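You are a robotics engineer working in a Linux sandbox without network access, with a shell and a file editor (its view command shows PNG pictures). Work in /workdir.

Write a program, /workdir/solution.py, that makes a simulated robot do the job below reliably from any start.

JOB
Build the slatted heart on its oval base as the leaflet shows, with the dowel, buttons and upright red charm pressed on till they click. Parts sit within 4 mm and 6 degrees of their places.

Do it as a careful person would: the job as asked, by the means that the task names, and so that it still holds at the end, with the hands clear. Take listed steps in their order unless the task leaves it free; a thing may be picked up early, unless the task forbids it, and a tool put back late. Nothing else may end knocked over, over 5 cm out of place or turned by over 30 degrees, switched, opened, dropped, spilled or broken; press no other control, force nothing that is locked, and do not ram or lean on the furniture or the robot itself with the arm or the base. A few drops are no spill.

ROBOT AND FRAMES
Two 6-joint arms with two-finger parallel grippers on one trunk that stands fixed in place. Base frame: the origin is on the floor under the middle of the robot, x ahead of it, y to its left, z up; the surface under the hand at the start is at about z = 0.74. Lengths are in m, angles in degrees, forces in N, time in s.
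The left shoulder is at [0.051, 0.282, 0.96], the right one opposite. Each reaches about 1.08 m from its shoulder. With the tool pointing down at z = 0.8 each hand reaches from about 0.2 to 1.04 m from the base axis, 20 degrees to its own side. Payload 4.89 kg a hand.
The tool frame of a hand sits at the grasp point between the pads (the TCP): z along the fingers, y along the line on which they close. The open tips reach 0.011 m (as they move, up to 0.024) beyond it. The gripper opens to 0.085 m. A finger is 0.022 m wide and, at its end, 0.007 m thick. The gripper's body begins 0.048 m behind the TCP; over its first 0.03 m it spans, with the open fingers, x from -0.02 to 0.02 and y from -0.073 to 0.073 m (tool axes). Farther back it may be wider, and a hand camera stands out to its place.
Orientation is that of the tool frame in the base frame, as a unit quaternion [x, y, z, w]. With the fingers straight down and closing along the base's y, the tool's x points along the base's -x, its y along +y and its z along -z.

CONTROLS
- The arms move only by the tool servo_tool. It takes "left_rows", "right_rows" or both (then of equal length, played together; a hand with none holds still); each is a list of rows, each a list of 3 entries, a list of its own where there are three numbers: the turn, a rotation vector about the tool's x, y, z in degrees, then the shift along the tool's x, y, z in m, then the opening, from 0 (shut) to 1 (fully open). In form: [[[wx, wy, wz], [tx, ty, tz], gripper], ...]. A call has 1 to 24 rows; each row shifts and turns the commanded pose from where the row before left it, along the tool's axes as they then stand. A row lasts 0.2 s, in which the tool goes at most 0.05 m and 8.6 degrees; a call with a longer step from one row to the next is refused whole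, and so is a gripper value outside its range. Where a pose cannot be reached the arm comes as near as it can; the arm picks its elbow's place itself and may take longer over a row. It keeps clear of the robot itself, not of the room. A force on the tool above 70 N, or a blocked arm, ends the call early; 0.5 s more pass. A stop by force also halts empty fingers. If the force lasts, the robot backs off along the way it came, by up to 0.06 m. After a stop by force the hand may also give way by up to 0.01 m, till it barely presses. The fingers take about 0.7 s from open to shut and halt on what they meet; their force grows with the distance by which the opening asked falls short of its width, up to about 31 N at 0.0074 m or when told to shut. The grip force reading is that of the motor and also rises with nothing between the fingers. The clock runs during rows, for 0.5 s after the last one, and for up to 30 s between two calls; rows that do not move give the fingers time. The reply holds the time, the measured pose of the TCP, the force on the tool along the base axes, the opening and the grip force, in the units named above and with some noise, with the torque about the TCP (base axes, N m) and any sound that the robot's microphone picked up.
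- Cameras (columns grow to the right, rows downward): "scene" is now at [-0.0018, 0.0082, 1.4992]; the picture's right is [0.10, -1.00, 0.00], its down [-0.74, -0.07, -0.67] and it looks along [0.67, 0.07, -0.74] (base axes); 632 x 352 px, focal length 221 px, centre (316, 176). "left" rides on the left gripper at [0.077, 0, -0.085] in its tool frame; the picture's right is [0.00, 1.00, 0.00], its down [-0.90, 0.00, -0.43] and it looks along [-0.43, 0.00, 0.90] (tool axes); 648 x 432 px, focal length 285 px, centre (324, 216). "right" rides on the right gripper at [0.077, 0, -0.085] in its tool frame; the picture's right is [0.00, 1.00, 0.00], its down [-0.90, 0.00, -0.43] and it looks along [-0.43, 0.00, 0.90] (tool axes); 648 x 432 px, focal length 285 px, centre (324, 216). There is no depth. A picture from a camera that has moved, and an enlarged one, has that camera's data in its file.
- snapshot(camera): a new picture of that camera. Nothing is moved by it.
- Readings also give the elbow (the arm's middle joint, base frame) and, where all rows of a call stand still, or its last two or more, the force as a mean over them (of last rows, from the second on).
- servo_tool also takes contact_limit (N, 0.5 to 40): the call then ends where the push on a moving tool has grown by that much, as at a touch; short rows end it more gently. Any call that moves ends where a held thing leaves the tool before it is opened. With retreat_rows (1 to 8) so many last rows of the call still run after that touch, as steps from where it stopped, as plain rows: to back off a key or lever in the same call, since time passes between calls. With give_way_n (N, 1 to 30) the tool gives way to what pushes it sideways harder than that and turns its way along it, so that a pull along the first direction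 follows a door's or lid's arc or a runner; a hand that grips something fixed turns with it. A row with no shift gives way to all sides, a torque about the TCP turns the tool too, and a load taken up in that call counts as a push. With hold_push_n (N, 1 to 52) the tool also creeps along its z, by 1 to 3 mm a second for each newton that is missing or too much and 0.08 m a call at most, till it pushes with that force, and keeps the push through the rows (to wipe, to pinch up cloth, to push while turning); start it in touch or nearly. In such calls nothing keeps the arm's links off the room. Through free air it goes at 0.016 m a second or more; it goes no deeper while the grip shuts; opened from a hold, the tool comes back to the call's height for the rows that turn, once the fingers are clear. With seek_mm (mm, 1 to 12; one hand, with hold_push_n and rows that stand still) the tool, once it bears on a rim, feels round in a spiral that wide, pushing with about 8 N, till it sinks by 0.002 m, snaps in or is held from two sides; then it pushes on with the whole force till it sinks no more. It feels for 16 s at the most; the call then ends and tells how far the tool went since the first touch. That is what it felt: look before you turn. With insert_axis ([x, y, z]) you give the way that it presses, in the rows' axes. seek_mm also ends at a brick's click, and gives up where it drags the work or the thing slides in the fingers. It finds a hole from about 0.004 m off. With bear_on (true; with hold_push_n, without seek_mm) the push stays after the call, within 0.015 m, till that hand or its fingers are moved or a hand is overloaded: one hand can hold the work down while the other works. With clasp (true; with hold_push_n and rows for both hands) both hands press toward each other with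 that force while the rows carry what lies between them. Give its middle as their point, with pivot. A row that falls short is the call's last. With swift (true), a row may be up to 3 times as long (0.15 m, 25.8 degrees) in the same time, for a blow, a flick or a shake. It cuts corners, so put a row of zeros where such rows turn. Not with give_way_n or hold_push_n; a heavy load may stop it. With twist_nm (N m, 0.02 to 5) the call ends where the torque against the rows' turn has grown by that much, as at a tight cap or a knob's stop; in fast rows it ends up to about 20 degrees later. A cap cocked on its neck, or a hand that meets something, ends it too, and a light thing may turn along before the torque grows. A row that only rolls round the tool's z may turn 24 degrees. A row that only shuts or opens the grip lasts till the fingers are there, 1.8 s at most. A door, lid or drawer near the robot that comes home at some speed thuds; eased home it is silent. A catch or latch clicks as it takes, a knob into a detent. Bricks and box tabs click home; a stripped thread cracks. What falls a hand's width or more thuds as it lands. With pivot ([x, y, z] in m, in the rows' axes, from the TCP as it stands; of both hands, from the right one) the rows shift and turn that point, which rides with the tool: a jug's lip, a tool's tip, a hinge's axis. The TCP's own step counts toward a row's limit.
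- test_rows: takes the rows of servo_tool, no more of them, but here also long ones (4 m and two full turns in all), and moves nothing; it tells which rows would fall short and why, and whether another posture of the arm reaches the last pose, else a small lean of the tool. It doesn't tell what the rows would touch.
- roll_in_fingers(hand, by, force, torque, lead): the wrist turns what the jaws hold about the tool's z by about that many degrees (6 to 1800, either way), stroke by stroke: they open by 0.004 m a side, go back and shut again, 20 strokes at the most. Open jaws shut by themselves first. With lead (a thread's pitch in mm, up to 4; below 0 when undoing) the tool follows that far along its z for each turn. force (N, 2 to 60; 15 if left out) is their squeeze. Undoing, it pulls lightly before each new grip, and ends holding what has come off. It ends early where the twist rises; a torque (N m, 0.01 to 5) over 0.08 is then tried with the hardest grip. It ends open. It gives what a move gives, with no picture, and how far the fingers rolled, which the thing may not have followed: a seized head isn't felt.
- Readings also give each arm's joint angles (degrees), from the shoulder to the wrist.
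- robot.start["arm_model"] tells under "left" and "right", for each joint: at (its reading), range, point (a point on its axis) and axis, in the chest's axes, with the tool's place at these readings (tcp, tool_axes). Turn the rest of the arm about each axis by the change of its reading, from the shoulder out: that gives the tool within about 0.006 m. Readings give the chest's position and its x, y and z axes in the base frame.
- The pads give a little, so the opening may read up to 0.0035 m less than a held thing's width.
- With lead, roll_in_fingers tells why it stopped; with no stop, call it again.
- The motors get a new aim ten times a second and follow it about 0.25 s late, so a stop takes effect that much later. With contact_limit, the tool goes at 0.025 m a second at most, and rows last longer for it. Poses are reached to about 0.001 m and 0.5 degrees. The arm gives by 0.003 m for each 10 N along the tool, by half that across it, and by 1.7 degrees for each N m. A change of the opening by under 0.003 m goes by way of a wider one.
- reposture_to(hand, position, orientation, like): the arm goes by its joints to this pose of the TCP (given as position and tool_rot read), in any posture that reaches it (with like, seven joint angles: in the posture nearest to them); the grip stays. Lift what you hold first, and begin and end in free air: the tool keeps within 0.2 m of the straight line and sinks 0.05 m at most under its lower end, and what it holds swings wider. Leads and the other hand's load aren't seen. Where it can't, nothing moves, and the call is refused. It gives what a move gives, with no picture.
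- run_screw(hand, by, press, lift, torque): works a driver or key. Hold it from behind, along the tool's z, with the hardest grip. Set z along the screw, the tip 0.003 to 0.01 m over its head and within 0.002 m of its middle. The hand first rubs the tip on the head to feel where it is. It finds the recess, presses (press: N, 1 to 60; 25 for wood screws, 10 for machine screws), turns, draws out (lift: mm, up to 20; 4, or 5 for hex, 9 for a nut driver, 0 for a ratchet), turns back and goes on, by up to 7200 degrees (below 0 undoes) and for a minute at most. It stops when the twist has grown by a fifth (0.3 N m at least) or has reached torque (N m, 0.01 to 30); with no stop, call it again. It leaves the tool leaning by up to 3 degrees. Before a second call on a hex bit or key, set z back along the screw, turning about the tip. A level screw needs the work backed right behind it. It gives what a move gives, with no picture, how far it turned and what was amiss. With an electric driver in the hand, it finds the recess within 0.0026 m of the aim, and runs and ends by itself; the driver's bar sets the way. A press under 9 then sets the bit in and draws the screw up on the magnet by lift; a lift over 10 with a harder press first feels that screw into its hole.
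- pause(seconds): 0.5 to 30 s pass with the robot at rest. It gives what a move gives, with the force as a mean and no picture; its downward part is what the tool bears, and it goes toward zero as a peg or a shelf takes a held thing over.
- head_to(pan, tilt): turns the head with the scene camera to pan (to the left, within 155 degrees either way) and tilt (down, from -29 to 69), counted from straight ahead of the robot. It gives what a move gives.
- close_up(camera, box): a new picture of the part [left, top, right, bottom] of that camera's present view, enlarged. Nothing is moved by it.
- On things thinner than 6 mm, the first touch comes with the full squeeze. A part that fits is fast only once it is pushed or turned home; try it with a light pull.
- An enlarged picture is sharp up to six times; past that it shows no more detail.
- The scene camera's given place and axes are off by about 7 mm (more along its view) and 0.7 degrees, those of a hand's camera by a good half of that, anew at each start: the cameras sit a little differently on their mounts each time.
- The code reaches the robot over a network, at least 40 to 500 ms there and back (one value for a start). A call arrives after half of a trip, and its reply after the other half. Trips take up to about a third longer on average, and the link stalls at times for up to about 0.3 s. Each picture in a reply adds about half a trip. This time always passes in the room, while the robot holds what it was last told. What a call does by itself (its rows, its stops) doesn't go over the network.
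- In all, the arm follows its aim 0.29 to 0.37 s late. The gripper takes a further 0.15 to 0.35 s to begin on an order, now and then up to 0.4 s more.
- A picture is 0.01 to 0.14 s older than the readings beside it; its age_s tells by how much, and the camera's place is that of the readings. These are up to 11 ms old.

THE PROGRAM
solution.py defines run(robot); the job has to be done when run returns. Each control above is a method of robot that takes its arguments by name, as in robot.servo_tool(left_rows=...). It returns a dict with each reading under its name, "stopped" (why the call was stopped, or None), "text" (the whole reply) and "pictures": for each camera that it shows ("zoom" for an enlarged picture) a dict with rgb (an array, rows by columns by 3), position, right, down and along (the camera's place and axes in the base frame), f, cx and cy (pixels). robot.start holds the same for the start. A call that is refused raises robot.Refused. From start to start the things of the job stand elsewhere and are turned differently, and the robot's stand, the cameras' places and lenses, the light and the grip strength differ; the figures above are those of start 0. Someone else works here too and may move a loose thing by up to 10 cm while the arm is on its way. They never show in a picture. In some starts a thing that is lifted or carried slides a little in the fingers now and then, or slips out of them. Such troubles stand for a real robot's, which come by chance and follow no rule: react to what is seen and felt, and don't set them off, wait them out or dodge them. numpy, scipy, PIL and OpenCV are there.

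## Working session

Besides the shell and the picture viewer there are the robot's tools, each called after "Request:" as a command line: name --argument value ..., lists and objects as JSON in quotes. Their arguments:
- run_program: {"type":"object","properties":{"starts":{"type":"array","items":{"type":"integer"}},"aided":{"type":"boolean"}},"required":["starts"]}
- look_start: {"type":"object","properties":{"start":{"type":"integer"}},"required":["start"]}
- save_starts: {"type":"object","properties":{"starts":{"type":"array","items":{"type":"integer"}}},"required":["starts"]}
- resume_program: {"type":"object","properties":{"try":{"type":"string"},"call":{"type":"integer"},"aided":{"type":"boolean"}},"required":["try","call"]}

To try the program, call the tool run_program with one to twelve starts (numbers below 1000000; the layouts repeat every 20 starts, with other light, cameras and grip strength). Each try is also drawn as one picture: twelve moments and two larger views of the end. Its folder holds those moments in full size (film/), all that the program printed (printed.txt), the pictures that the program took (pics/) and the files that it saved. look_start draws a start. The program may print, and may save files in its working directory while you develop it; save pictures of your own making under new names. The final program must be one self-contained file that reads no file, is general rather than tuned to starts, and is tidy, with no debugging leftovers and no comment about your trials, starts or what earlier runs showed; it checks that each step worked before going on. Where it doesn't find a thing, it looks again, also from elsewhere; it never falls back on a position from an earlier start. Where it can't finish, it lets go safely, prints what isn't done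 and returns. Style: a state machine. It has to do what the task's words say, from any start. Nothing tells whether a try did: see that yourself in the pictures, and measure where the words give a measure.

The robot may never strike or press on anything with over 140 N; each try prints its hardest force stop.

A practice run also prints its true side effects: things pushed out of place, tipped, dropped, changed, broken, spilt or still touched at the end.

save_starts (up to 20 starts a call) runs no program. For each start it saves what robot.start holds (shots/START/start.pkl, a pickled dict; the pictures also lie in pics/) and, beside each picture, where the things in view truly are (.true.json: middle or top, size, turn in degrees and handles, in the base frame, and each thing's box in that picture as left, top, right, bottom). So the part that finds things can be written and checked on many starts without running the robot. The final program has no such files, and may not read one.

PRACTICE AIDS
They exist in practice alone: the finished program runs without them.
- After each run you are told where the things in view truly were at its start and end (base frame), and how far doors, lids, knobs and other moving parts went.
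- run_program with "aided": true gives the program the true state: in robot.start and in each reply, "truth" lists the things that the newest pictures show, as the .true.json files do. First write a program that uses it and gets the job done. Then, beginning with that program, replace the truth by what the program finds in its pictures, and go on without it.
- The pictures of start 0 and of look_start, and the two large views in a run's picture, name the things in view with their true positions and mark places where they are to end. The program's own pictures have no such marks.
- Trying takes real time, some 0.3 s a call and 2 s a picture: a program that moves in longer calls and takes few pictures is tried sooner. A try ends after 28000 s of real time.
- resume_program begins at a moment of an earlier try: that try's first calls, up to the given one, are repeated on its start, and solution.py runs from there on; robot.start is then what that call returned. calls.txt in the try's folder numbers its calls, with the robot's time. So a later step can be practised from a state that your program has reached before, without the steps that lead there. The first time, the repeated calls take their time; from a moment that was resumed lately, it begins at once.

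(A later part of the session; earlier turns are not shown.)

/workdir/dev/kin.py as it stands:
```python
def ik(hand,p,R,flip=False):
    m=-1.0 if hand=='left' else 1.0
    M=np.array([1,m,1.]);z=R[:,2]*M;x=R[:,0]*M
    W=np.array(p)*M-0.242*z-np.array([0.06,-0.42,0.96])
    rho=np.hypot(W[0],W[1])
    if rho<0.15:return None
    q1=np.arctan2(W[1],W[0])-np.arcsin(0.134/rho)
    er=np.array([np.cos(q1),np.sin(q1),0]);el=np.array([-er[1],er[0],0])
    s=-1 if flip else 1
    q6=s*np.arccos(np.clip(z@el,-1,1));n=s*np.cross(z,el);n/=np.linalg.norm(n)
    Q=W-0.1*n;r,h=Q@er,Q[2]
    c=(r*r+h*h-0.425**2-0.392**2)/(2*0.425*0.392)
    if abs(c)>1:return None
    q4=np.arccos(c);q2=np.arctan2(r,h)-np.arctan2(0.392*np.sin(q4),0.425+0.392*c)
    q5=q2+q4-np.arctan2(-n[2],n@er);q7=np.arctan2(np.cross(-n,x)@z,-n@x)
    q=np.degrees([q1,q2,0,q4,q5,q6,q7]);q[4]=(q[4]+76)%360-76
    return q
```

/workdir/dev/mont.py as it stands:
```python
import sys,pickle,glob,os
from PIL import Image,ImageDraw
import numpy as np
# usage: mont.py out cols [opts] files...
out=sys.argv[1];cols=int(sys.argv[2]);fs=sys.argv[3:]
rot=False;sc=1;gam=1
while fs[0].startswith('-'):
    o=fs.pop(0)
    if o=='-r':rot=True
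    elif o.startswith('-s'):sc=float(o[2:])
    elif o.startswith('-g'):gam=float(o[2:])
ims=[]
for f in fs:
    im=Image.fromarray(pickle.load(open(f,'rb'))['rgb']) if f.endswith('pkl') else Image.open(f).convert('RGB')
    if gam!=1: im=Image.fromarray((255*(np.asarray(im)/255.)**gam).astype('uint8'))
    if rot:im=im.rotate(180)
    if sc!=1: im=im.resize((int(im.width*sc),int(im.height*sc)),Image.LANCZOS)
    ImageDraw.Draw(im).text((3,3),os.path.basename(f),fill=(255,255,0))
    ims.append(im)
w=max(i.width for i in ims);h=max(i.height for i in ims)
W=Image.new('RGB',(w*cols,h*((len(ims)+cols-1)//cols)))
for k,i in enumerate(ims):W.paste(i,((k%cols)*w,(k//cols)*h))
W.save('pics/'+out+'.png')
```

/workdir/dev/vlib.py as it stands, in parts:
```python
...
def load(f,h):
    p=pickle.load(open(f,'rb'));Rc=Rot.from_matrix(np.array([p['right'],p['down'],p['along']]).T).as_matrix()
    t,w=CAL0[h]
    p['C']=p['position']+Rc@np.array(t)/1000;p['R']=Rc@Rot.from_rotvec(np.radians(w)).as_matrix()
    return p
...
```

View /workdir/pics/m.png

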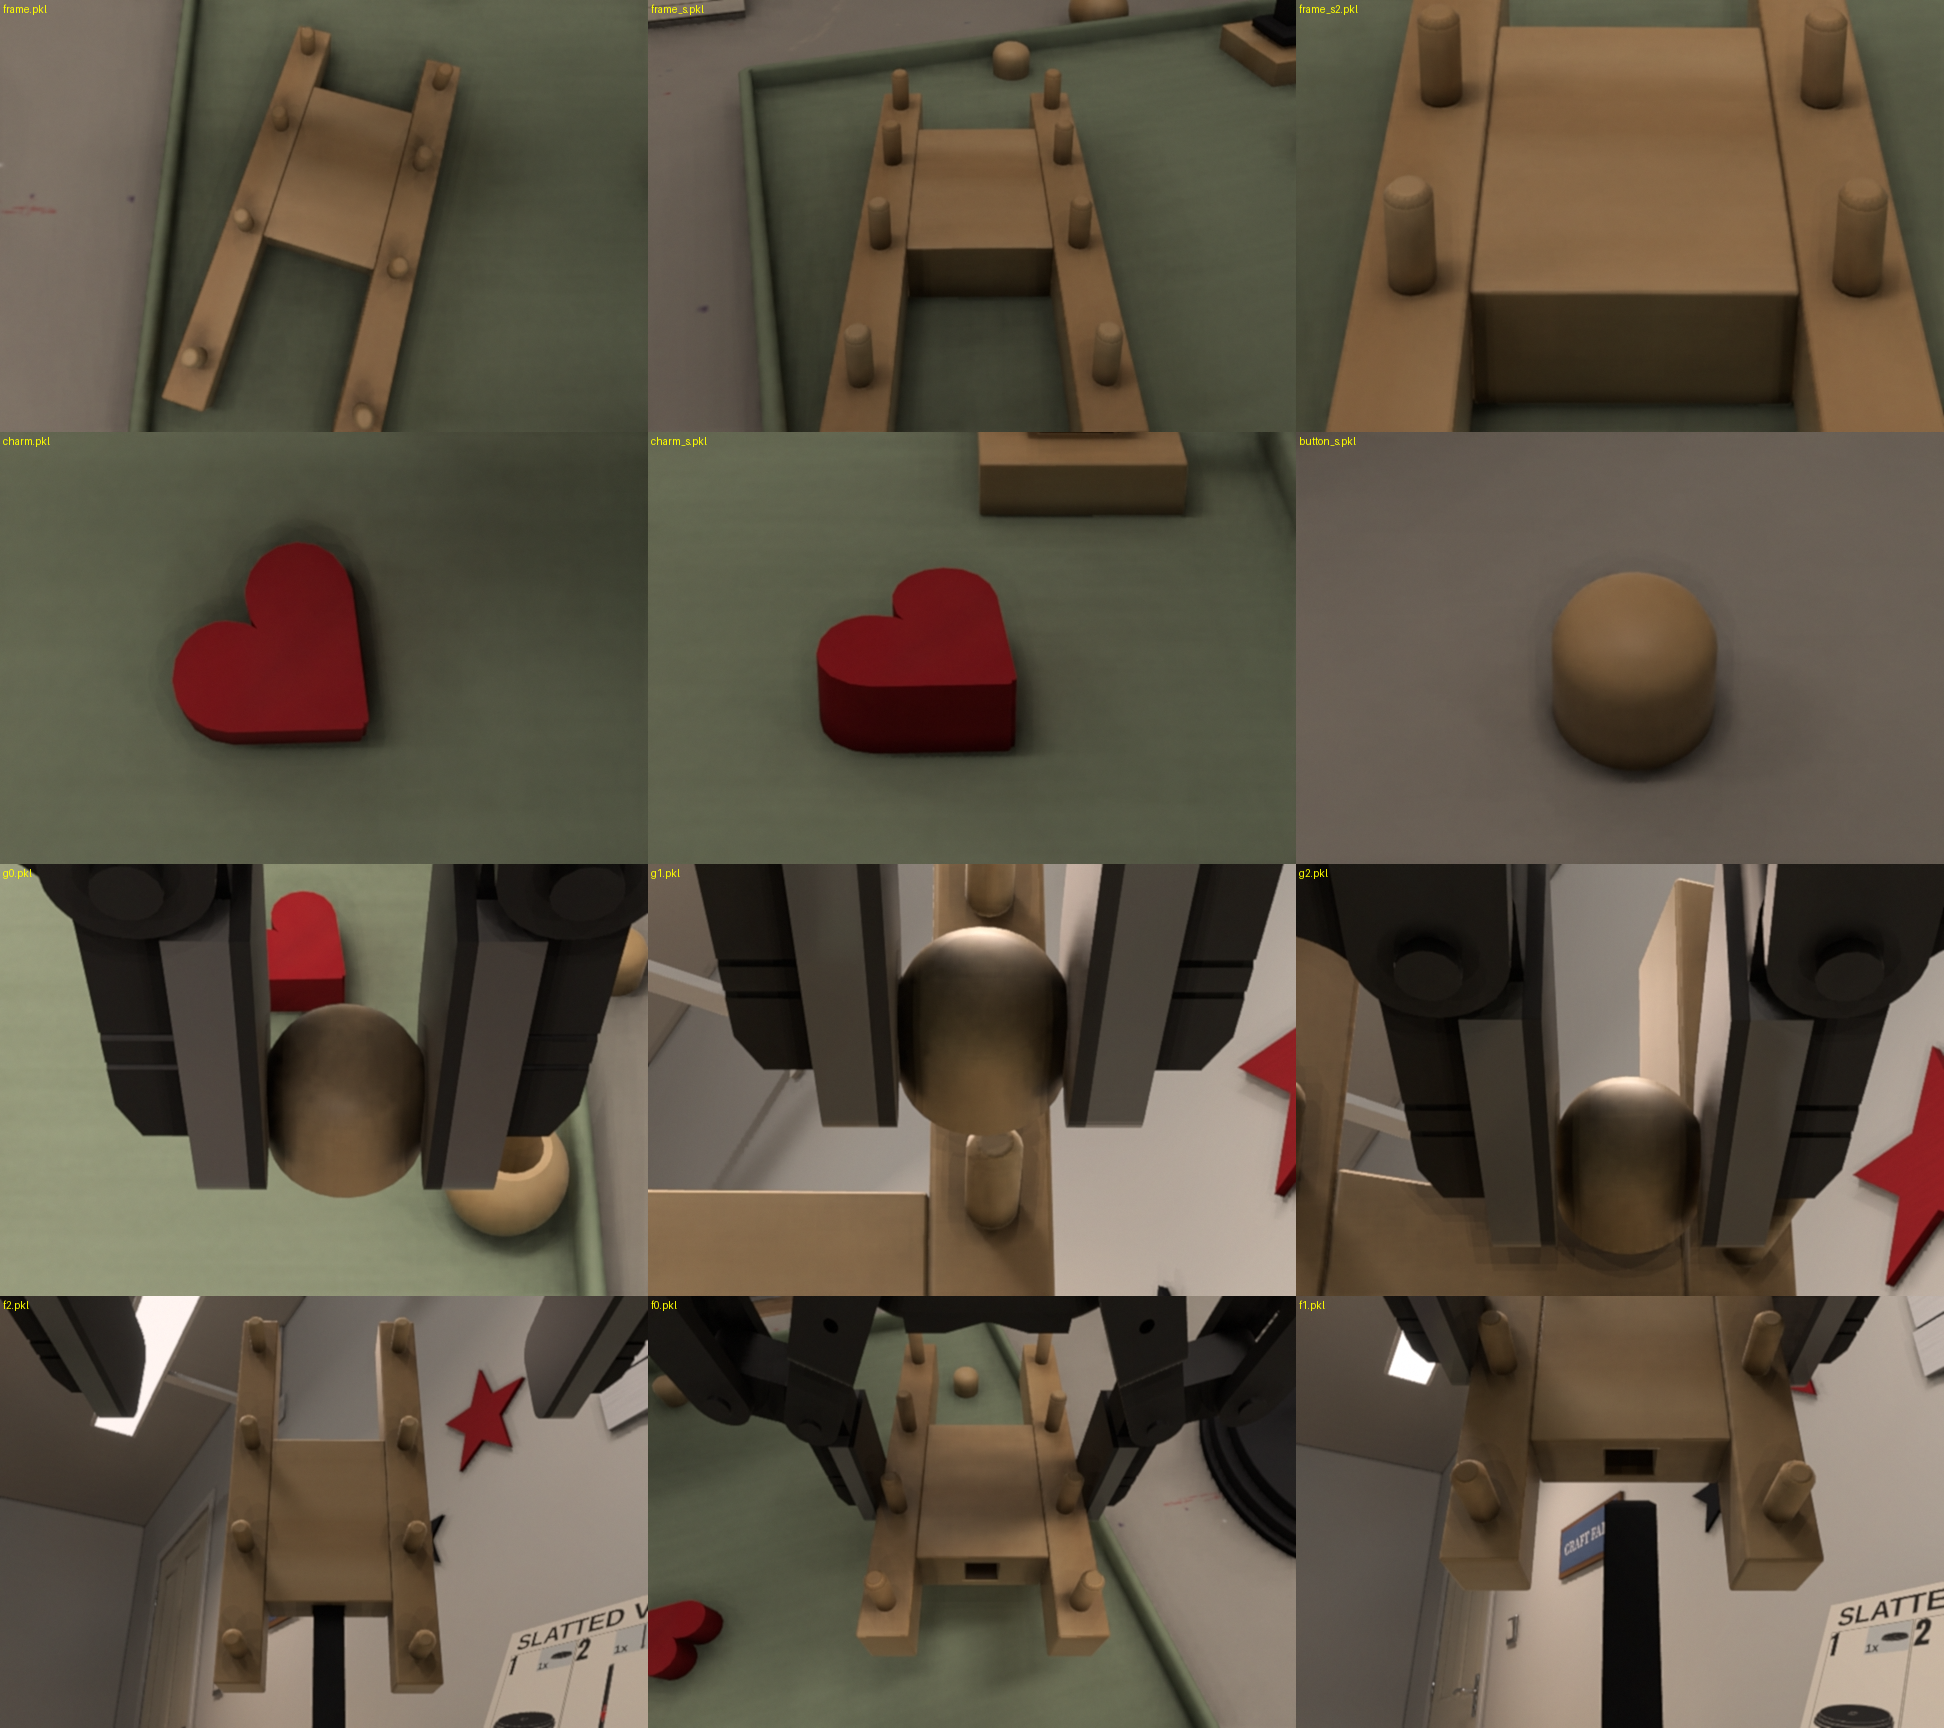

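View /workdir/pics/m2.png

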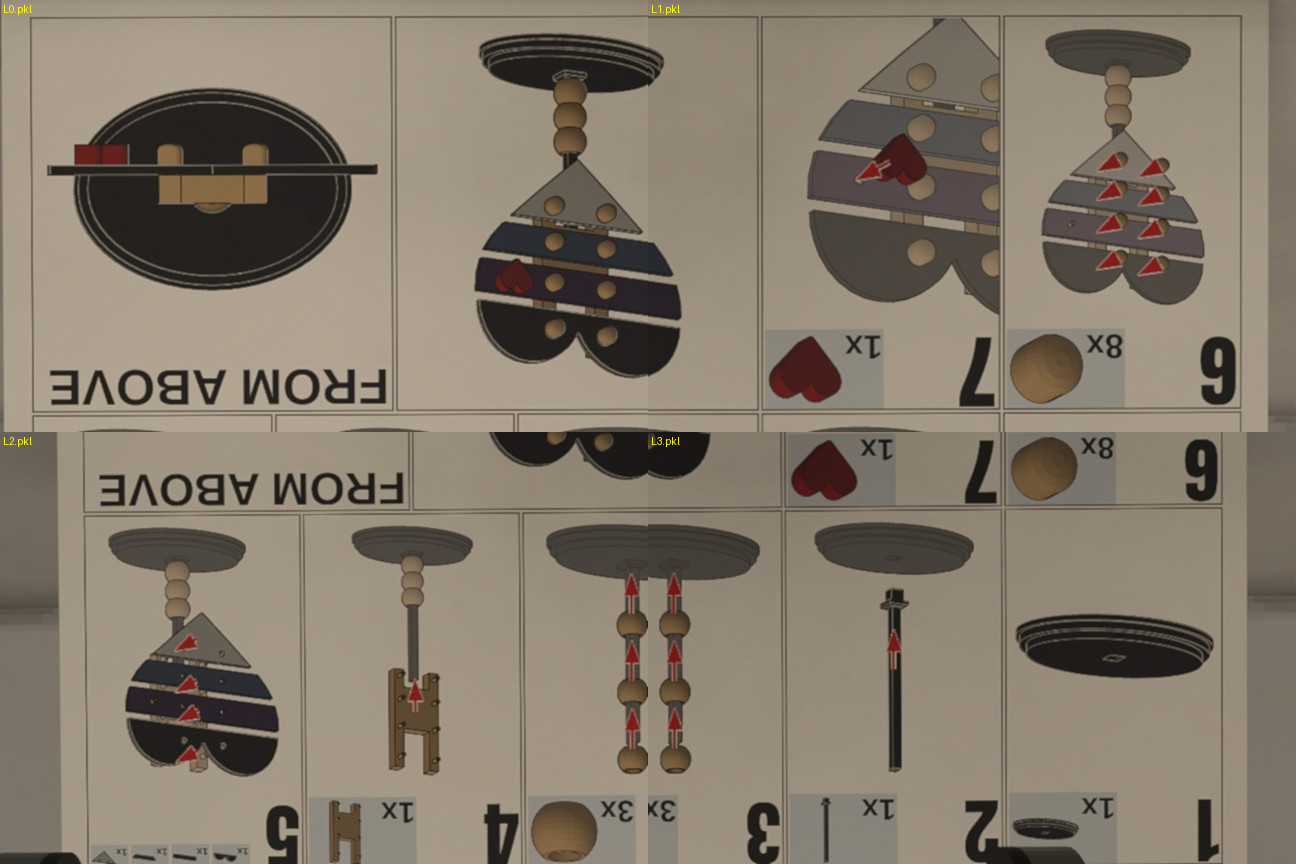

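```bash
cd /workdir; ls runs/012_start0/film runs/012_start0/pics; python3 - <<'E'
from PIL import Image
import glob
for f in sorted(glob.glob('runs/012_start0/film/*'))[:3]: print(f,Image.open(f).size)
E
cat dev/e10.py; tail -5 runs/012_start0/calls.txt; python3 - <<'E'
import pickle
s=pickle.load(open('/workdir/shots/0/start.pkl','rb'))
print([k for k in s]); print(s['arm_model']['right'])
E
```

```text
runs/012_start0/film:
00_0s.png
01_6s.png
02_18s.png
03_27s.png
04_35s.png
05_44s.png
06_57s.png
07_62s.png
08_67s.png
09_68s.png
10_77s.png
11_77s.png

runs/012_start0/pics:
000_left.json
000_left.png
000_right.json
000_right.png
000_scene.json
000_scene.png
006_zoom.json
006_zoom.png
009_zoom.json
009_zoom.png
011_zoom.json
011_zoom.png
015_left.json
015_left.png
016_zoom.json
016_zoom.png
019_left.json
019_left.png
020_zoom.json
020_zoom.png
022_left.json
022_left.png
023_zoom.json
023_zoom.png
042_scene.json
042_scene.png
062_scene.json
062_scene.png
067_scene.json
067_scene.png
runs/012_start0/film/00_0s.png (640, 400)
runs/012_start0/film/01_6s.png (640, 400)
runs/012_start0/film/02_18s.png (640, 400)
def run(robot):
    d=Dev(robot)
    for h in('left','right'): print(ik(h,*d.pose(h)),robot.start[h+'_joint angles'])
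    # finger pictures
    for h,sg in(('left',1),('right',-1)):
        d.move(h,V(0.55,0.1*sg,0.92)+V(0,0.2*sg,0.1),DOWN)
    def rec(h,name,box):
        z=robot.close_up(camera=h,box=box)['pictures']['zoom'];z['last']={k:v for k,v in d.last.items() if k not in('pictures','truth')}
        pickle.dump(z,open(name+'.pkl','wb'))
    d.move('right',V(0.62,-0.55,0.9),DOWN,still=3)
    for g in(1,0.5,0.2):
        d.move('right',g=g,still=6)
        rec('right',f'fing{g}',[174,215,474,415])
    # the right gripper seen by the left camera
    P=V(0.55,-0.1,1.0)
    d.move('right',P,DOWN,g=0.8,still=3)
    R=Rx(-90)@Rz(90)@DOWN
    R=Rx(-75)@Rz(90)@DOWN
    al=R@V(-0.43,0,0.9)
    d.move('left',tcp_for_cam(P+V(0,0,0.1)+V(0,0.42,0),R),R,still=3);print(d.last['left_joint angles'])
    z=d.zoom('left',P+V(0,0,0.11),0.26,'side')
    d.move('right',P,Rz(90)@DOWN,g=0.8,still=3)
    z=d.zoom('left',P+V(0,0,0.11),0.26,'front8')
    d.move('right',P,Rz(90)@DOWN,g=0.25,still=6)
    z=d.zoom('left',P+V(0,0,0.11),0.26,'front2')
    d.move('right',V(0.5,-0.45,1.05),DOWN)
    d.move('left',V(0.5,0.3,1.0),DOWN)
    for roll in(90,-90):
        R=Ry(-90)@Rz(roll)@DOWN
        for x in(0.52,):
            p=V(x,0.05,0.95);q=ik('left',p,R,True);print('want',q)
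            try:
                t=d.last['time'];d.repos('left',p,R,q.tolist())
                for xx in(0.45,0.4,0.35,0.3):
                    for yy in(0.05,-0.13,0.16):
                        rows=d.rows('left',V(xx,yy,0.87),R);d.c['left']=(p,R)
                        print(xx,yy,robot.test_rows(left_rows=rows)['text'])
                d.move('left',V(0.45,0.05,0.87),R,still=2)
                robot.snapshot(camera='scene')
                d.move('left',p,R,still=2)
                q=ik('left',V(0.5,0.3,0.95),DOWN)
                d.repos('left',V(0.5,0.3,0.95),DOWN,q.tolist())
            except robot.Refused as e: print('refused',e)
    robot.head_to(pan=0,tilt=69);robot.snapshot(camera='scene')
53 67.6 s snapshot
54 69.5 s servo_tool
55 74.9 s reposture_to
56 76.4 s head_to
57 76.6 s snapshot
['stopped', 'text', 'time', 'left_position', 'left_tool_rot', 'left_wrist_force', 'left_moment', 'left_finger_gap', 'left_grip_force', 'left_joint angles', 'left_elbow', 'right_position', 'right_tool_rot', 'right_wrist_force', 'right_moment', 'right_finger_gap', 'right_grip_force', 'right_joint angles', 'right_elbow', 'chest position', 'chest axes', 'head pan, tilt', 'pictures', 'arm_model']
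{'at': [7.39, -1.79, 0.0, 100.58, 98.78, 90.0, 7.39], 'range': [[-170.0, 170.0], [-95.0, 112.0], [0.0, 0.0], [2.0, 164.0], [-66.0, 273.0], [-170.0, 170.0], [-175.0, 175.0]], 'point': [[0.06, -0.42, 0.0], [0.0422, -0.2831, 0.0], [0.0422, -0.2831, 0.0], [0.0459, -0.4148, 0.4248], [0.4301, -0.3649, 0.3649], [0.4137, -0.239, 0.3649], [0.5129, -0.2261, 0.2649]], 'axis': [[0.0, 0.0, 1.0], [-0.1287, 0.9917, 0.0], [0.0, 0.0, 0.0], [-0.1287, 0.9917, 0.0], [0.1287, -0.9917, 0.0], [-0.9917, -0.1287, 0.0001], [-0.0001, 0.0, -1.0]], 'slides': [False, False, False, False, False, False, False], 'tcp': [0.5129, -0.2261, 0.1229], 'tool_axes': [[-1.0, 0.0, 0.0001], [0.0, 1.0, 0.0], [-0.0001, 0.0, -1.0]]}
```

View /workdir/runs/012_start0/film.png

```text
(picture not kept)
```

```bash
cd /workdir; python3 dev/mont.py m 2 -r -s1.5 -g0.6 runs/012_start0/fing{1,0.5,0.2}.pkl runs/012_start0/side.pkl; cat dev/ba1.py; cat dev/e4.py | head -40; python3 - <<'E'
import pickle
for g in ('1','0.5','0.2'):
    z=pickle.load(open(f'/workdir/runs/012_start0/fing{g}.pkl','rb'))
    print({k:v for k,v in z.items() if k not in('rgb','last')}, z['rgb'].shape, z['last']['right_position'],z['last']['right_tool_rot'],z['last']['right_finger_gap'])
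E
```

```text
import pickle,numpy as np,cv2,sys
from scipy.spatial.transform import Rotation as Rot
from scipy.optimize import least_squares
np.set_printoptions(precision=3,suppress=True,linewidth=200)
log=pickle.load(open(sys.argv[1],'rb'))
sift=cv2.SIFT_create(contrastThreshold=0.02,enable_precise_upscale=True)
for hand in('left','right'):
    V=[]
    for h,p,last,_ in log:
        if h!=hand: continue
        Rc=np.array([p['right'],p['down'],p['along']]).T
        R=Rot.from_quat(last[h+'_tool_rot']).as_matrix();t=np.array(last[h+'_position'])
        print((R.T@(p['position']-t))*1000,R.T@p['right'],R.T@p['along'])
        g=cv2.cvtColor(p['rgb'],cv2.COLOR_RGB2GRAY)
        k,d=sift.detectAndCompute(g,None)
        uv=np.array([x.pt for x in k])+0.5
        V.append((p['position'],Rot.from_matrix(Rc).as_matrix(),np.c_[(uv-[p['cx'],p['cy']])/p['f'],np.ones(len(uv))],d))
    M=[]
    for i in range(len(V)):
        for j in range(i):
            ms=cv2.BFMatcher().knnMatch(V[i][3],V[j][3],k=2)
            for a,b in ms:
                if a.distance<0.7*b.distance: M.append((i,j,*V[i][2][a.queryIdx],*V[j][2][a.trainIdx]))
    M=np.array(M);I=M[:,0].astype(int);J=M[:,1].astype(int)
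    P=np.array([v[0] for v in V]);RR=np.array([v[1] for v in V])
    def res(x,M=M,dep=False):
        I=M[:,0].astype(int);J=M[:,1].astype(int)
        D=Rot.from_rotvec(x[3:6]).as_matrix()
        C=P+RR@x[:3];Rr=RR@D
        def und(a):
            if len(x)==6:return a
            a=a.copy();r2=(a[:,:2]**2).sum(1,keepdims=True);a[:,:2]*=1+x[6]+x[7]*r2;return a
        a=np.einsum('nij,nj->ni',Rr[I],und(M[:,2:5]));b=np.einsum('nij,nj->ni',Rr[J],und(M[:,5:8]))
        a/=np.linalg.norm(a,axis=1)[:,None];b/=np.linalg.norm(b,axis=1)[:,None]
        base=C[J]-C[I];n=np.cross(a,b);nn=np.linalg.norm(n,axis=1)
        s=np.einsum('ni,ni->n',np.cross(base,b),n)/nn**2;t=np.einsum('ni,ni->n',np.cross(base,a),n)/nn**2
        if dep:return s,t
        return np.einsum('ni,ni->n',base,n)/nn/np.hypot(s,t)*285
    s,t=res(np.zeros(6),dep=True);r=res(np.zeros(6))
    ok=(s>0.15)&(t>0.15)&(s<0.8)&(t<0.8)&(abs(r)<8)
    M=M[ok];print(hand,len(M),'initial',np.median(abs(res(np.zeros(6),M))))
    for n in(6,8):
        o=least_squares(res,np.zeros(n),args=(M,),loss='cauchy',f_scale=0.3,x_scale=0.001)
        print(o.x[:3]*1000,np.degrees(o.x[3:6]),o.x[6:],np.median(abs(o.fun)))
    for k in range(4):
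        keep=np.random.rand(len(V))<0.6
        m=M[keep[M[:,0].astype(int)]&keep[M[:,1].astype(int)]]
        o=least_squares(res,np.zeros(6),args=(m,),loss='cauchy',f_scale=0.3,x_scale=0.001)
        print('  sub',np.nonzero(keep)[0],o.x[:3]*1000,np.degrees(o.x[3:6]),np.median(abs(o.fun)))
import pickle,time
def run(robot):
    d=Dev(robot)
    log=[]
    h='right'
    cp,cR=d.pose(h)
    def go(p,R,tag,still=0,**kw):
        nonlocal cp,cR
        rows=d.rows(h,p,R,start=(cp,cR),**kw)+[[[0,0,0],[0,0,0],d.g[h]]]*still
        d.servo(right_rows=rows)
        cp,cR=np.array(p,float),R
        pp,RR=d.pose(h)
        log.append((tag,cp.copy(),cR.copy(),d.last['time'],pp,RR,d.last[h+'_joint angles']))
        print(tag,d.last['time'],(1000*(pp-cp)).round(1),np.degrees(Rot.from_matrix(RR@cR.T).as_rotvec()).round(2),d.last[h+'_joint angles'])
    P=np.array([0.6,-0.15,0.95])
    go(P,DOWN,'first')
    for k in range(3): go(P,DOWN,'still',still=3)
    for k in range(14): go(P+[0,0,-0.0003*(k+1)],DOWN,'z.3')
    for k in range(14): go(cp+[0,0.0003,0],DOWN,'y.3')
    for k in range(8): go(cp+[0,-0.0003,0],DOWN,'-y.3')
    for k in range(10): go(cp+[0.0003,0,0],DOWN,'x.3')
    for k in range(8): go(cp+[0,0,-0.003],DOWN,'z3')
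    for v in(0.04,0.002):
        for dd in ([0,0,.02],[0,0,.02],[0,0,-.02],[.02,0,0],[-.02,0,0],[0,.02,0],[0,-.02,0]):
            go(P+dd,DOWN,'away');go(P,DOWN,f'back{dd}{v}',v=v)
    pickle.dump(log,open('pos.pkl','wb'))
{'position': array([ 0.5424, -0.5496,  0.9841]), 'right': array([-6.0e-04,  1.0e+00,  1.3e-03]), 'down': array([ 9.034e-01, -1.000e-04,  4.287e-01]), 'along': array([ 0.4287,  0.0014, -0.9034]), 'f': 614.7, 'cx': 324.0, 'cy': 2.2, 'age_s': 0.033} (432, 648, 3) [0.6195, -0.5492, 0.8991] [0.0, 1.0, 0.0, 0.0] 0.0851
{'position': array([ 0.5424, -0.5496,  0.9841]), 'right': array([-6.0e-04,  1.0e+00,  1.4e-03]), 'down': array([ 9.034e-01, -2.000e-04,  4.287e-01]), 'along': array([ 0.4287,  0.0014, -0.9034]), 'f': 614.7, 'cx': 324.0, 'cy': 2.2, 'age_s': 0.036} (432, 648, 3) [0.6195, -0.5492, 0.8991] [0.0, 1.0, 0.0, 0.0] 0.0429
{'position': array([ 0.5424, -0.5496,  0.9841]), 'right': array([-6.0e-04,  1.0e+00,  1.3e-03]), 'down': array([ 9.034e-01, -1.000e-04,  4.287e-01]), 'along': array([ 0.4287,  0.0014, -0.9034]), 'f': 614.7, 'cx': 324.0, 'cy': 2.2, 'age_s': 0.021} (432, 648, 3) [0.6195, -0.5492, 0.8991] [0.0, 1.0, 0.0, 0.0] 0.017
```

View /workdir/pics/m.png

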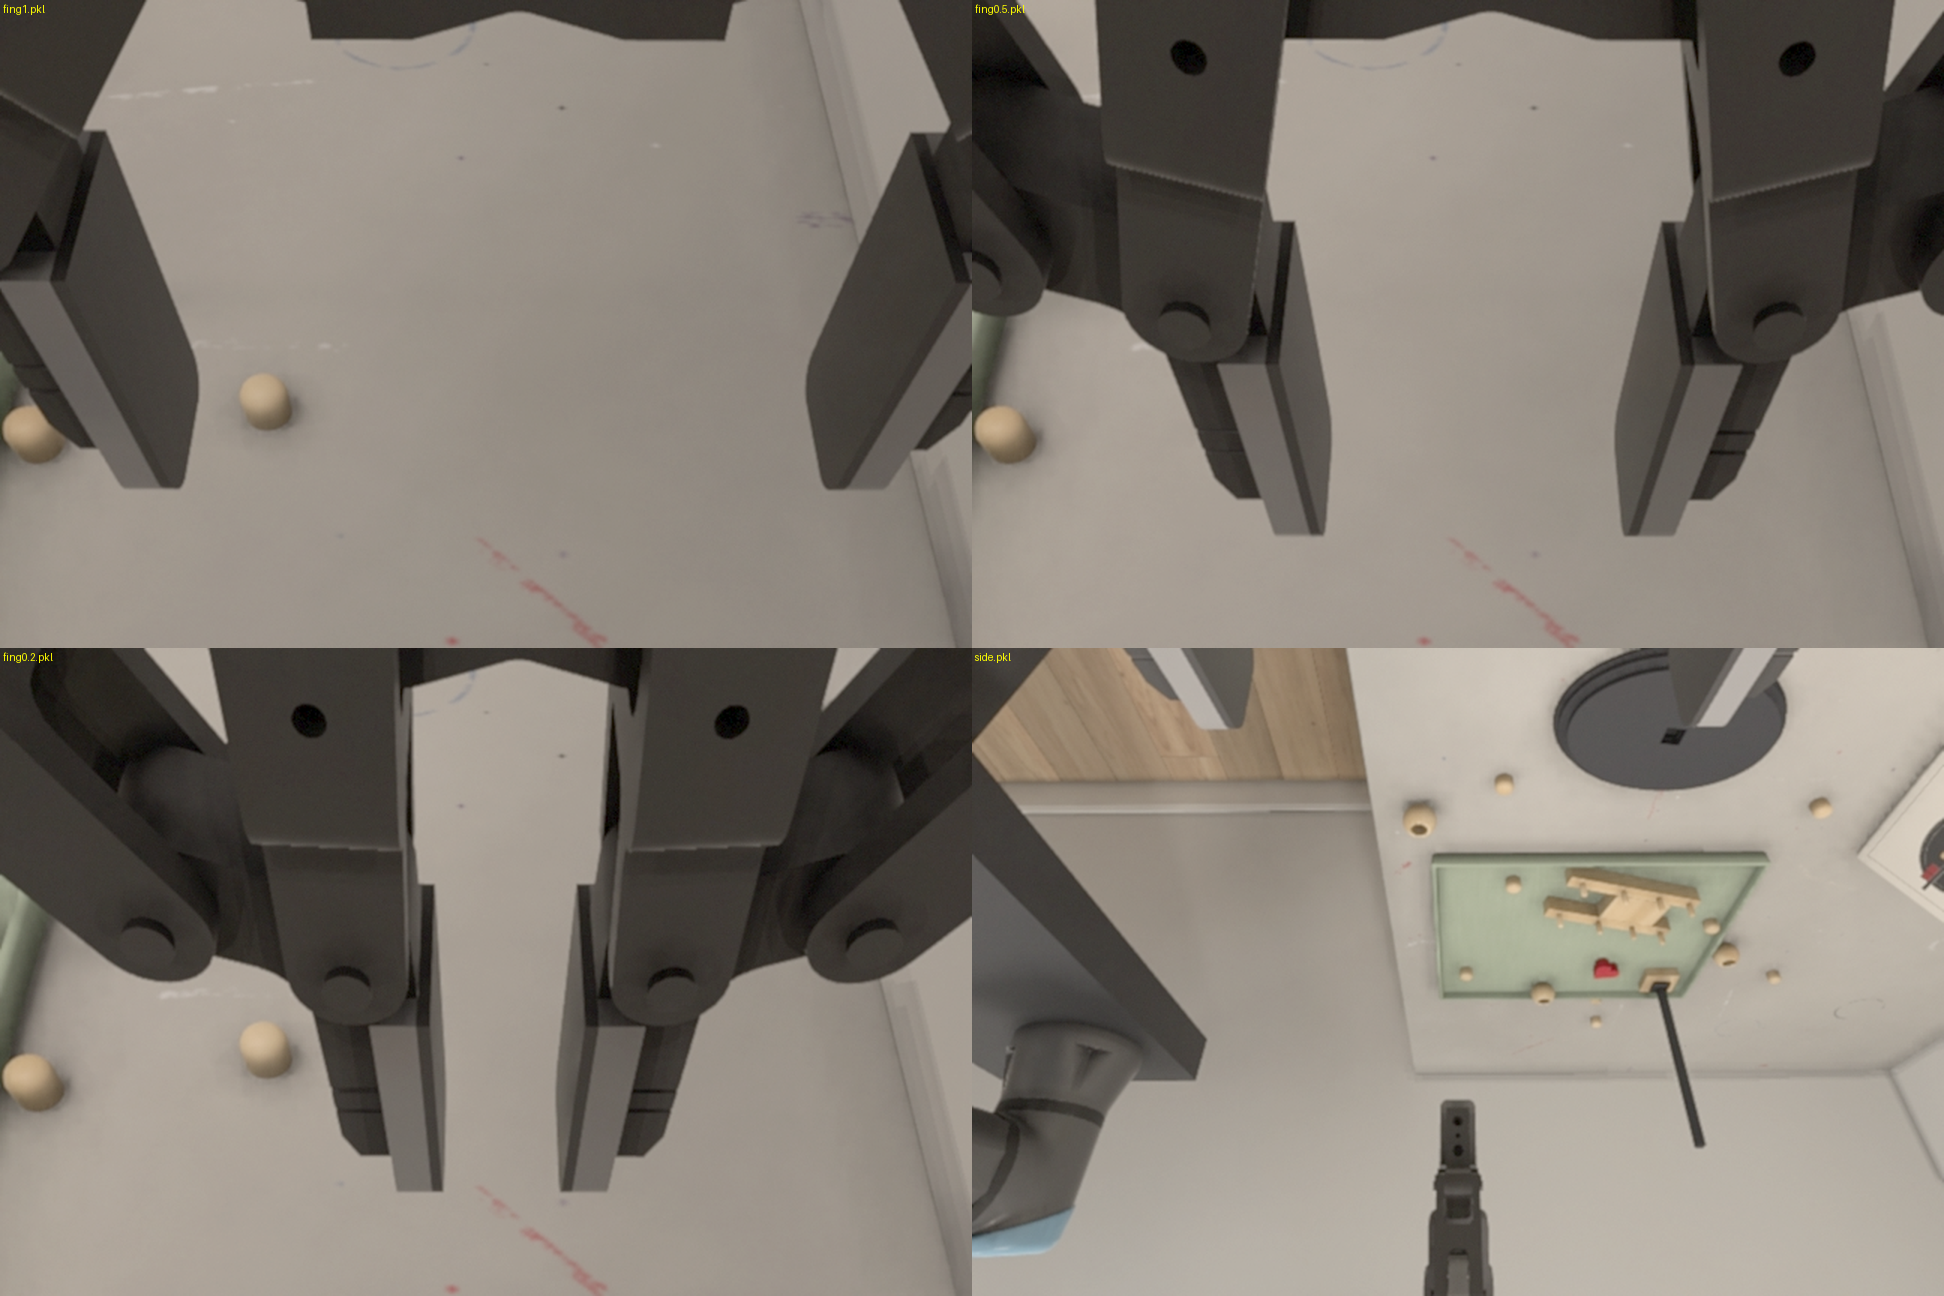

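```bash
cd /workdir; python3 - <<'E'
import pickle,numpy as np
from scipy.spatial.transform import Rotation as Rot
np.set_printoptions(precision=3,suppress=True,linewidth=200)
log=pickle.load(open('runs/005_start0/calib.pkl','rb'))
import sys
exec(open('dev/kin.py').read())
for h,p,last,_ in log:
    R=Rot.from_quat(last[h+'_tool_rot']).as_matrix();t=np.array(last[h+'_position'])
    Rc=Rot.from_matrix(np.array([p['right'],p['down'],p['along']]).T).as_matrix()
    a=np.radians(25.47);N=np.array([[0,1,0],[-np.cos(a),0,-np.sin(a)],[-np.sin(a),0,np.cos(a)]]).T
    print(h,last[h+'_tool_rot'],(R.T@(p['position']-t))*1000,(p['position']-t-R@np.array([.077,0,-.085]))*1000,np.degrees(Rot.from_matrix(R.T@Rc@N.T).as_rotvec()),last[h+'_joint angles'])
for i in range(20):
    s=pickle.load(open(f'shots/{i}/start.pkl','rb'))
    o=[]
    for h in('left','right'):
        p=s['pictures'][h];R=Rot.from_quat(s[h+'_tool_rot']).as_matrix();t=np.array(s[h+'_position'])
        Rc=Rot.from_matrix(np.array([p['right'],p['down'],p['along']]).T).as_matrix()
        o+=[(R.T@(p['position']-t))*1000,np.degrees(Rot.from_matrix(R.T@Rc@N.T).as_rotvec()),p['f'],p['rgb'].shape[:2]]
    print(i,*o)
E
```

```text
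left [0.001, 0.985, 0.001, 0.172] [ 78.521  -0.145 -83.875] [-1.05  -0.14  -1.574] [ 0.076 -0.01   0.088] [21.2, 31.5, 0.0, 80.8, 130.9, 97.1, 19.9]
left [-0.34, 0.924, -0.061, 0.164] [ 77.851   1.014 -83.932] [-0.857  0.219 -1.452] [-0.127 -0.005  0.116] [23.9, 35.5, 0.0, 73.6, 127.6, 98.0, 63.0]
left [0.341, 0.924, 0.058, 0.163] [ 77.991  -1.656 -84.743] [-1.633 -0.618 -0.863] [-0.033  0.113 -0.048] [17.3, 30.2, 0.0, 82.6, 131.9, 95.6, -24.2]
left [-0.003, 0.907, 0.0, 0.422] [ 78.084  -0.358 -85.902] [-1.386 -0.366 -0.248] [-0.136  0.056  0.097] [29.6, 34.3, 0.0, 113.8, 194.0, 112.4, 20.4]
left [0.001, 1.0, 0.001, 0.001] [ 77.833  -0.089 -83.256] [-0.83  -0.084 -1.746] [-0.063  0.08  -0.071] [17.2, 50.9, 0.0, 39.1, 90.0, 90.1, 17.1]
left [-0.04, 0.961, 0.215, 0.17] [ 78.425  -1.055 -84.714] [-1.091 -0.837 -1.155] [-0.026  0.125  0.078] [33.7, 50.2, 0.0, 50.3, 101.9, 121.7, 38.1]
left [0.039, 0.962, -0.213, 0.168] [ 78.355  -0.146 -84.132] [-1.03  -0.495 -1.143] [-0.179  0.057 -0.04 ] [4.4, 26.2, 0.0, 96.7, 144.6, 66.6, 4.3]
left [-0.644, 0.764, -0.028, 0.035] [ 76.981   0.954 -83.76 ] [-0.822  0.183 -1.318] [-0.155 -0.067  0.069] [21.2, 60.9, 0.0, 17.8, 83.4, 92.0, 101.4]
left [0.643, 0.764, 0.026, 0.034] [ 77.085  -1.67  -83.776] [-1.549 -0.207 -1.361] [ 0.078  0.018 -0.12 ] [12.5, 46.3, 0.0, 45.1, 96.3, 90.8, -67.7]
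left [0.001, 0.985, -0.001, 0.175] [ 78.162  -0.221 -83.962] [-0.734 -0.222 -1.375] [-0.029  0.133  0.011] [23.3, 21.4, 0.0, 86.7, 126.8, 97.7, 22.0]
left [-0.003, 0.985, 0.002, 0.173] [ 78.46    0.126 -83.749] [-0.947  0.125 -1.673] [-0.02   0.008  0.038] [19.8, 39.6, 0.0, 75.0, 133.3, 96.8, 18.9]
right [0.0, 0.985, 0.0, 0.174] [ 77.352  -0.4   -84.73 ] [-0.238 -0.4   -0.375] [-0.148 -0.037  0.002] [28.6, 39.1, 0.0, 68.1, 124.9, 99.5, 27.2]
right [-0.336, 0.926, -0.058, 0.164] [ 77.076   0.305 -84.894] [-0.203  0.186 -0.186] [-0.094  0.008 -0.02 ] [25.0, 36.8, 0.0, 71.3, 126.5, 98.2, -16.3]
right [0.336, 0.926, 0.056, 0.162] [ 76.263  -0.119 -85.252] [ 0.375 -0.562  0.405] [-0.055  0.143 -0.078] [30.8, 44.5, 0.0, 57.6, 119.0, 100.2, 69.2]
right [-0.001, 0.906, 0.0, 0.424] [ 76.696   0.511 -84.737] [0.396 0.511 0.065] [0.105 0.041 0.161] [38.2, 40.0, 0.0, 101.4, 184.7, 118.3, 26.6]
right [0.003, 1.0, 0.002, 0.001] [ 77.127  -0.423 -85.256] [-0.131 -0.423  0.254] [-0.051  0.152 -0.075] [23.3, 69.1, 0.0, 3.8, 73.1, 89.8, 23.6]
right [-0.038, 0.962, 0.212, 0.168] [ 76.339  -0.076 -85.318] [ 0.535 -0.201  0.466] [-0.025  0.131  0.058] [13.3, 31.0, 0.0, 89.8, 145.8, 70.2, 13.2]
right [0.038, 0.962, -0.212, 0.17] [ 77.001  -0.632 -84.885] [-0.057 -0.622  0.151] [-0.115  0.004 -0.036] [39.2, 67.0, 0.0, 16.9, 82.3, 121.5, 44.2]
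right [0.1, 0.963, -0.19, 0.161] [ 76.972  -0.011 -85.063] [0.006 0.012 0.069] [-0.003  0.057  0.001] [38.0, 72.9, 0.0, 3.4, 74.2, 118.8, 50.5]
right [-0.643, 0.765, -0.027, 0.035] [ 77.118   0.473 -85.425] [-0.521 -0.036  0.381] [-0.13  -0.091  0.123] [19.3, 55.5, 0.0, 28.4, 88.7, 91.4, -60.8]
right [0.001, 0.984, -0.003, 0.175] [ 76.78   -0.101 -84.772] [ 0.284 -0.103 -0.138] [-0.119  0.067 -0.043] [31.3, 29.9, 0.0, 73.4, 120.6, 100.6, 29.9]
right [0.002, 0.985, 0.001, 0.172] [ 76.857  -0.221 -84.658] [ 0.25  -0.221 -0.274] [-0.028  0.005 -0.099] [26.9, 47.4, 0.0, 60.9, 126.1, 98.8, 25.6]
0 [ 78.   -0.3 -83.8] [-0.038  0.066 -0.041] 284.6 (432, 648) [ 77.1   0.  -84.8] [-0.069  0.066 -0.028] 284.6 (432, 648)
1 [ 78.2   0.1 -83.6] [ 0.021 -0.067 -0.05 ] 284.6 (432, 648) [ 77.2  -0.1 -85. ] [ 0.028 -0.055 -0.033] 284.6 (432, 648)
2 [ 75.6   0.  -84.1] [0.021 0.002 0.053] 284.6 (432, 648) [ 76.6   0.  -85. ] [ 0.024 -0.011  0.069] 284.6 (432, 648)
3 [ 77.    1.1 -83.8] [ 0.024 -0.016  0.066] 284.6 (432, 648) [ 77.    0.1 -85. ] [ 0.025 -0.011  0.059] 284.6 (432, 648)
4 [ 78.1   0.6 -83.7] [ 0.055 -0.042 -0.018] 284.6 (432, 648) [ 77.    0.1 -84.8] [ 0.065 -0.024 -0.018] 284.6 (432, 648)
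5 [ 77.298   1.255 -84.   ] [ 0.005 -0.073  0.052] 284.6 (432, 648) [ 76.93    0.1   -85.154] [-0.066  0.021 -0.001] 284.6 (432, 648)
6 [ 75.8  -0.2 -84. ] [-0.018 -0.111 -0.043] 284.6 (432, 648) [ 76.8  -0.1 -85.1] [-0.013 -0.098 -0.039] 284.6 (432, 648)
7 [ 75.3   1.  -83.4] [-0.085  0.015 -0.01 ] 284.6 (432, 648) [ 76.8   0.1 -85.3] [-0.104  0.002  0.021] 284.6 (432, 648)
8 [ 75.4    -0.049 -83.4  ] [0.071 0.043 0.017] 284.6 (432, 648) [ 76.9   0.2 -85. ] [ 0.051  0.079 -0.079] 284.6 (432, 648)
9 [ 77.9  -0.5 -83.7] [ 0.032 -0.055 -0.023] 284.6 (432, 648) [ 76.8  -0.2 -84.9] [ 0.021 -0.034 -0.029] 284.6 (432, 648)
10 [ 76.    0.7 -84. ] [ 0.017  0.002 -0.09 ] 284.6 (432, 648) [ 76.6   0.2 -84.9] [-0.017 -0.042 -0.073] 284.6 (432, 648)
11 [ 77.9   0.2 -83.8] [-0.042 -0.021  0.023] 284.6 (432, 648) [ 77.1  -0.3 -84.9] [-0.038 -0.024  0.021] 284.6 (432, 648)
12 [ 76.2  -1.6 -83.8] [-0.033 -0.075 -0.052] 284.6 (432, 648) [ 77.   -0.3 -85.3] [-0.041 -0.137 -0.058] 284.6 (432, 648)
13 [ 77.3  -1.1 -83.8] [-0.056  0.002 -0.055] 284.6 (432, 648) [ 76.8  -0.2 -85.1] [-0.06   0.022 -0.041] 284.6 (432, 648)
14 [ 76.297   1.453 -83.3  ] [0.04  0.004 0.085] 284.6 (432, 648) [ 77.1   0.3 -84.7] [ 0.029  0.007 -0.035] 284.6 (432, 648)
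15 [ 77.8   0.1 -84.1] [-0.058 -0.062 -0.104] 284.6 (432, 648) [ 76.8  -0.2 -84.6] [-0.069 -0.062 -0.109] 284.6 (432, 648)
16 [ 78.3  -0.9 -83.4] [ 0.057 -0.009 -0.011] 284.6 (432, 648) [ 76.9  -0.2 -85. ] [ 0.042 -0.003  0.001] 284.6 (432, 648)
17 [ 75.3  -1.  -83.4] [-0.002  0.009 -0.069] 284.6 (432, 648) [ 76.7   0.  -84.8] [-0.04  -0.042 -0.024] 284.6 (432, 648)
18 [ 75.8   1.4 -83.5] [ 0.04   0.009 -0.033] 284.6 (432, 648) [ 77.    0.1 -85. ] [ 0.013 -0.021 -0.03 ] 284.6 (432, 648)
19 [ 77.7   0.6 -84. ] [ 0.12  -0.024 -0.063] 284.6 (432, 648) [ 77.4   0.1 -84.8] [ 0.092 -0.019 -0.024] 284.6 (432, 648)
```

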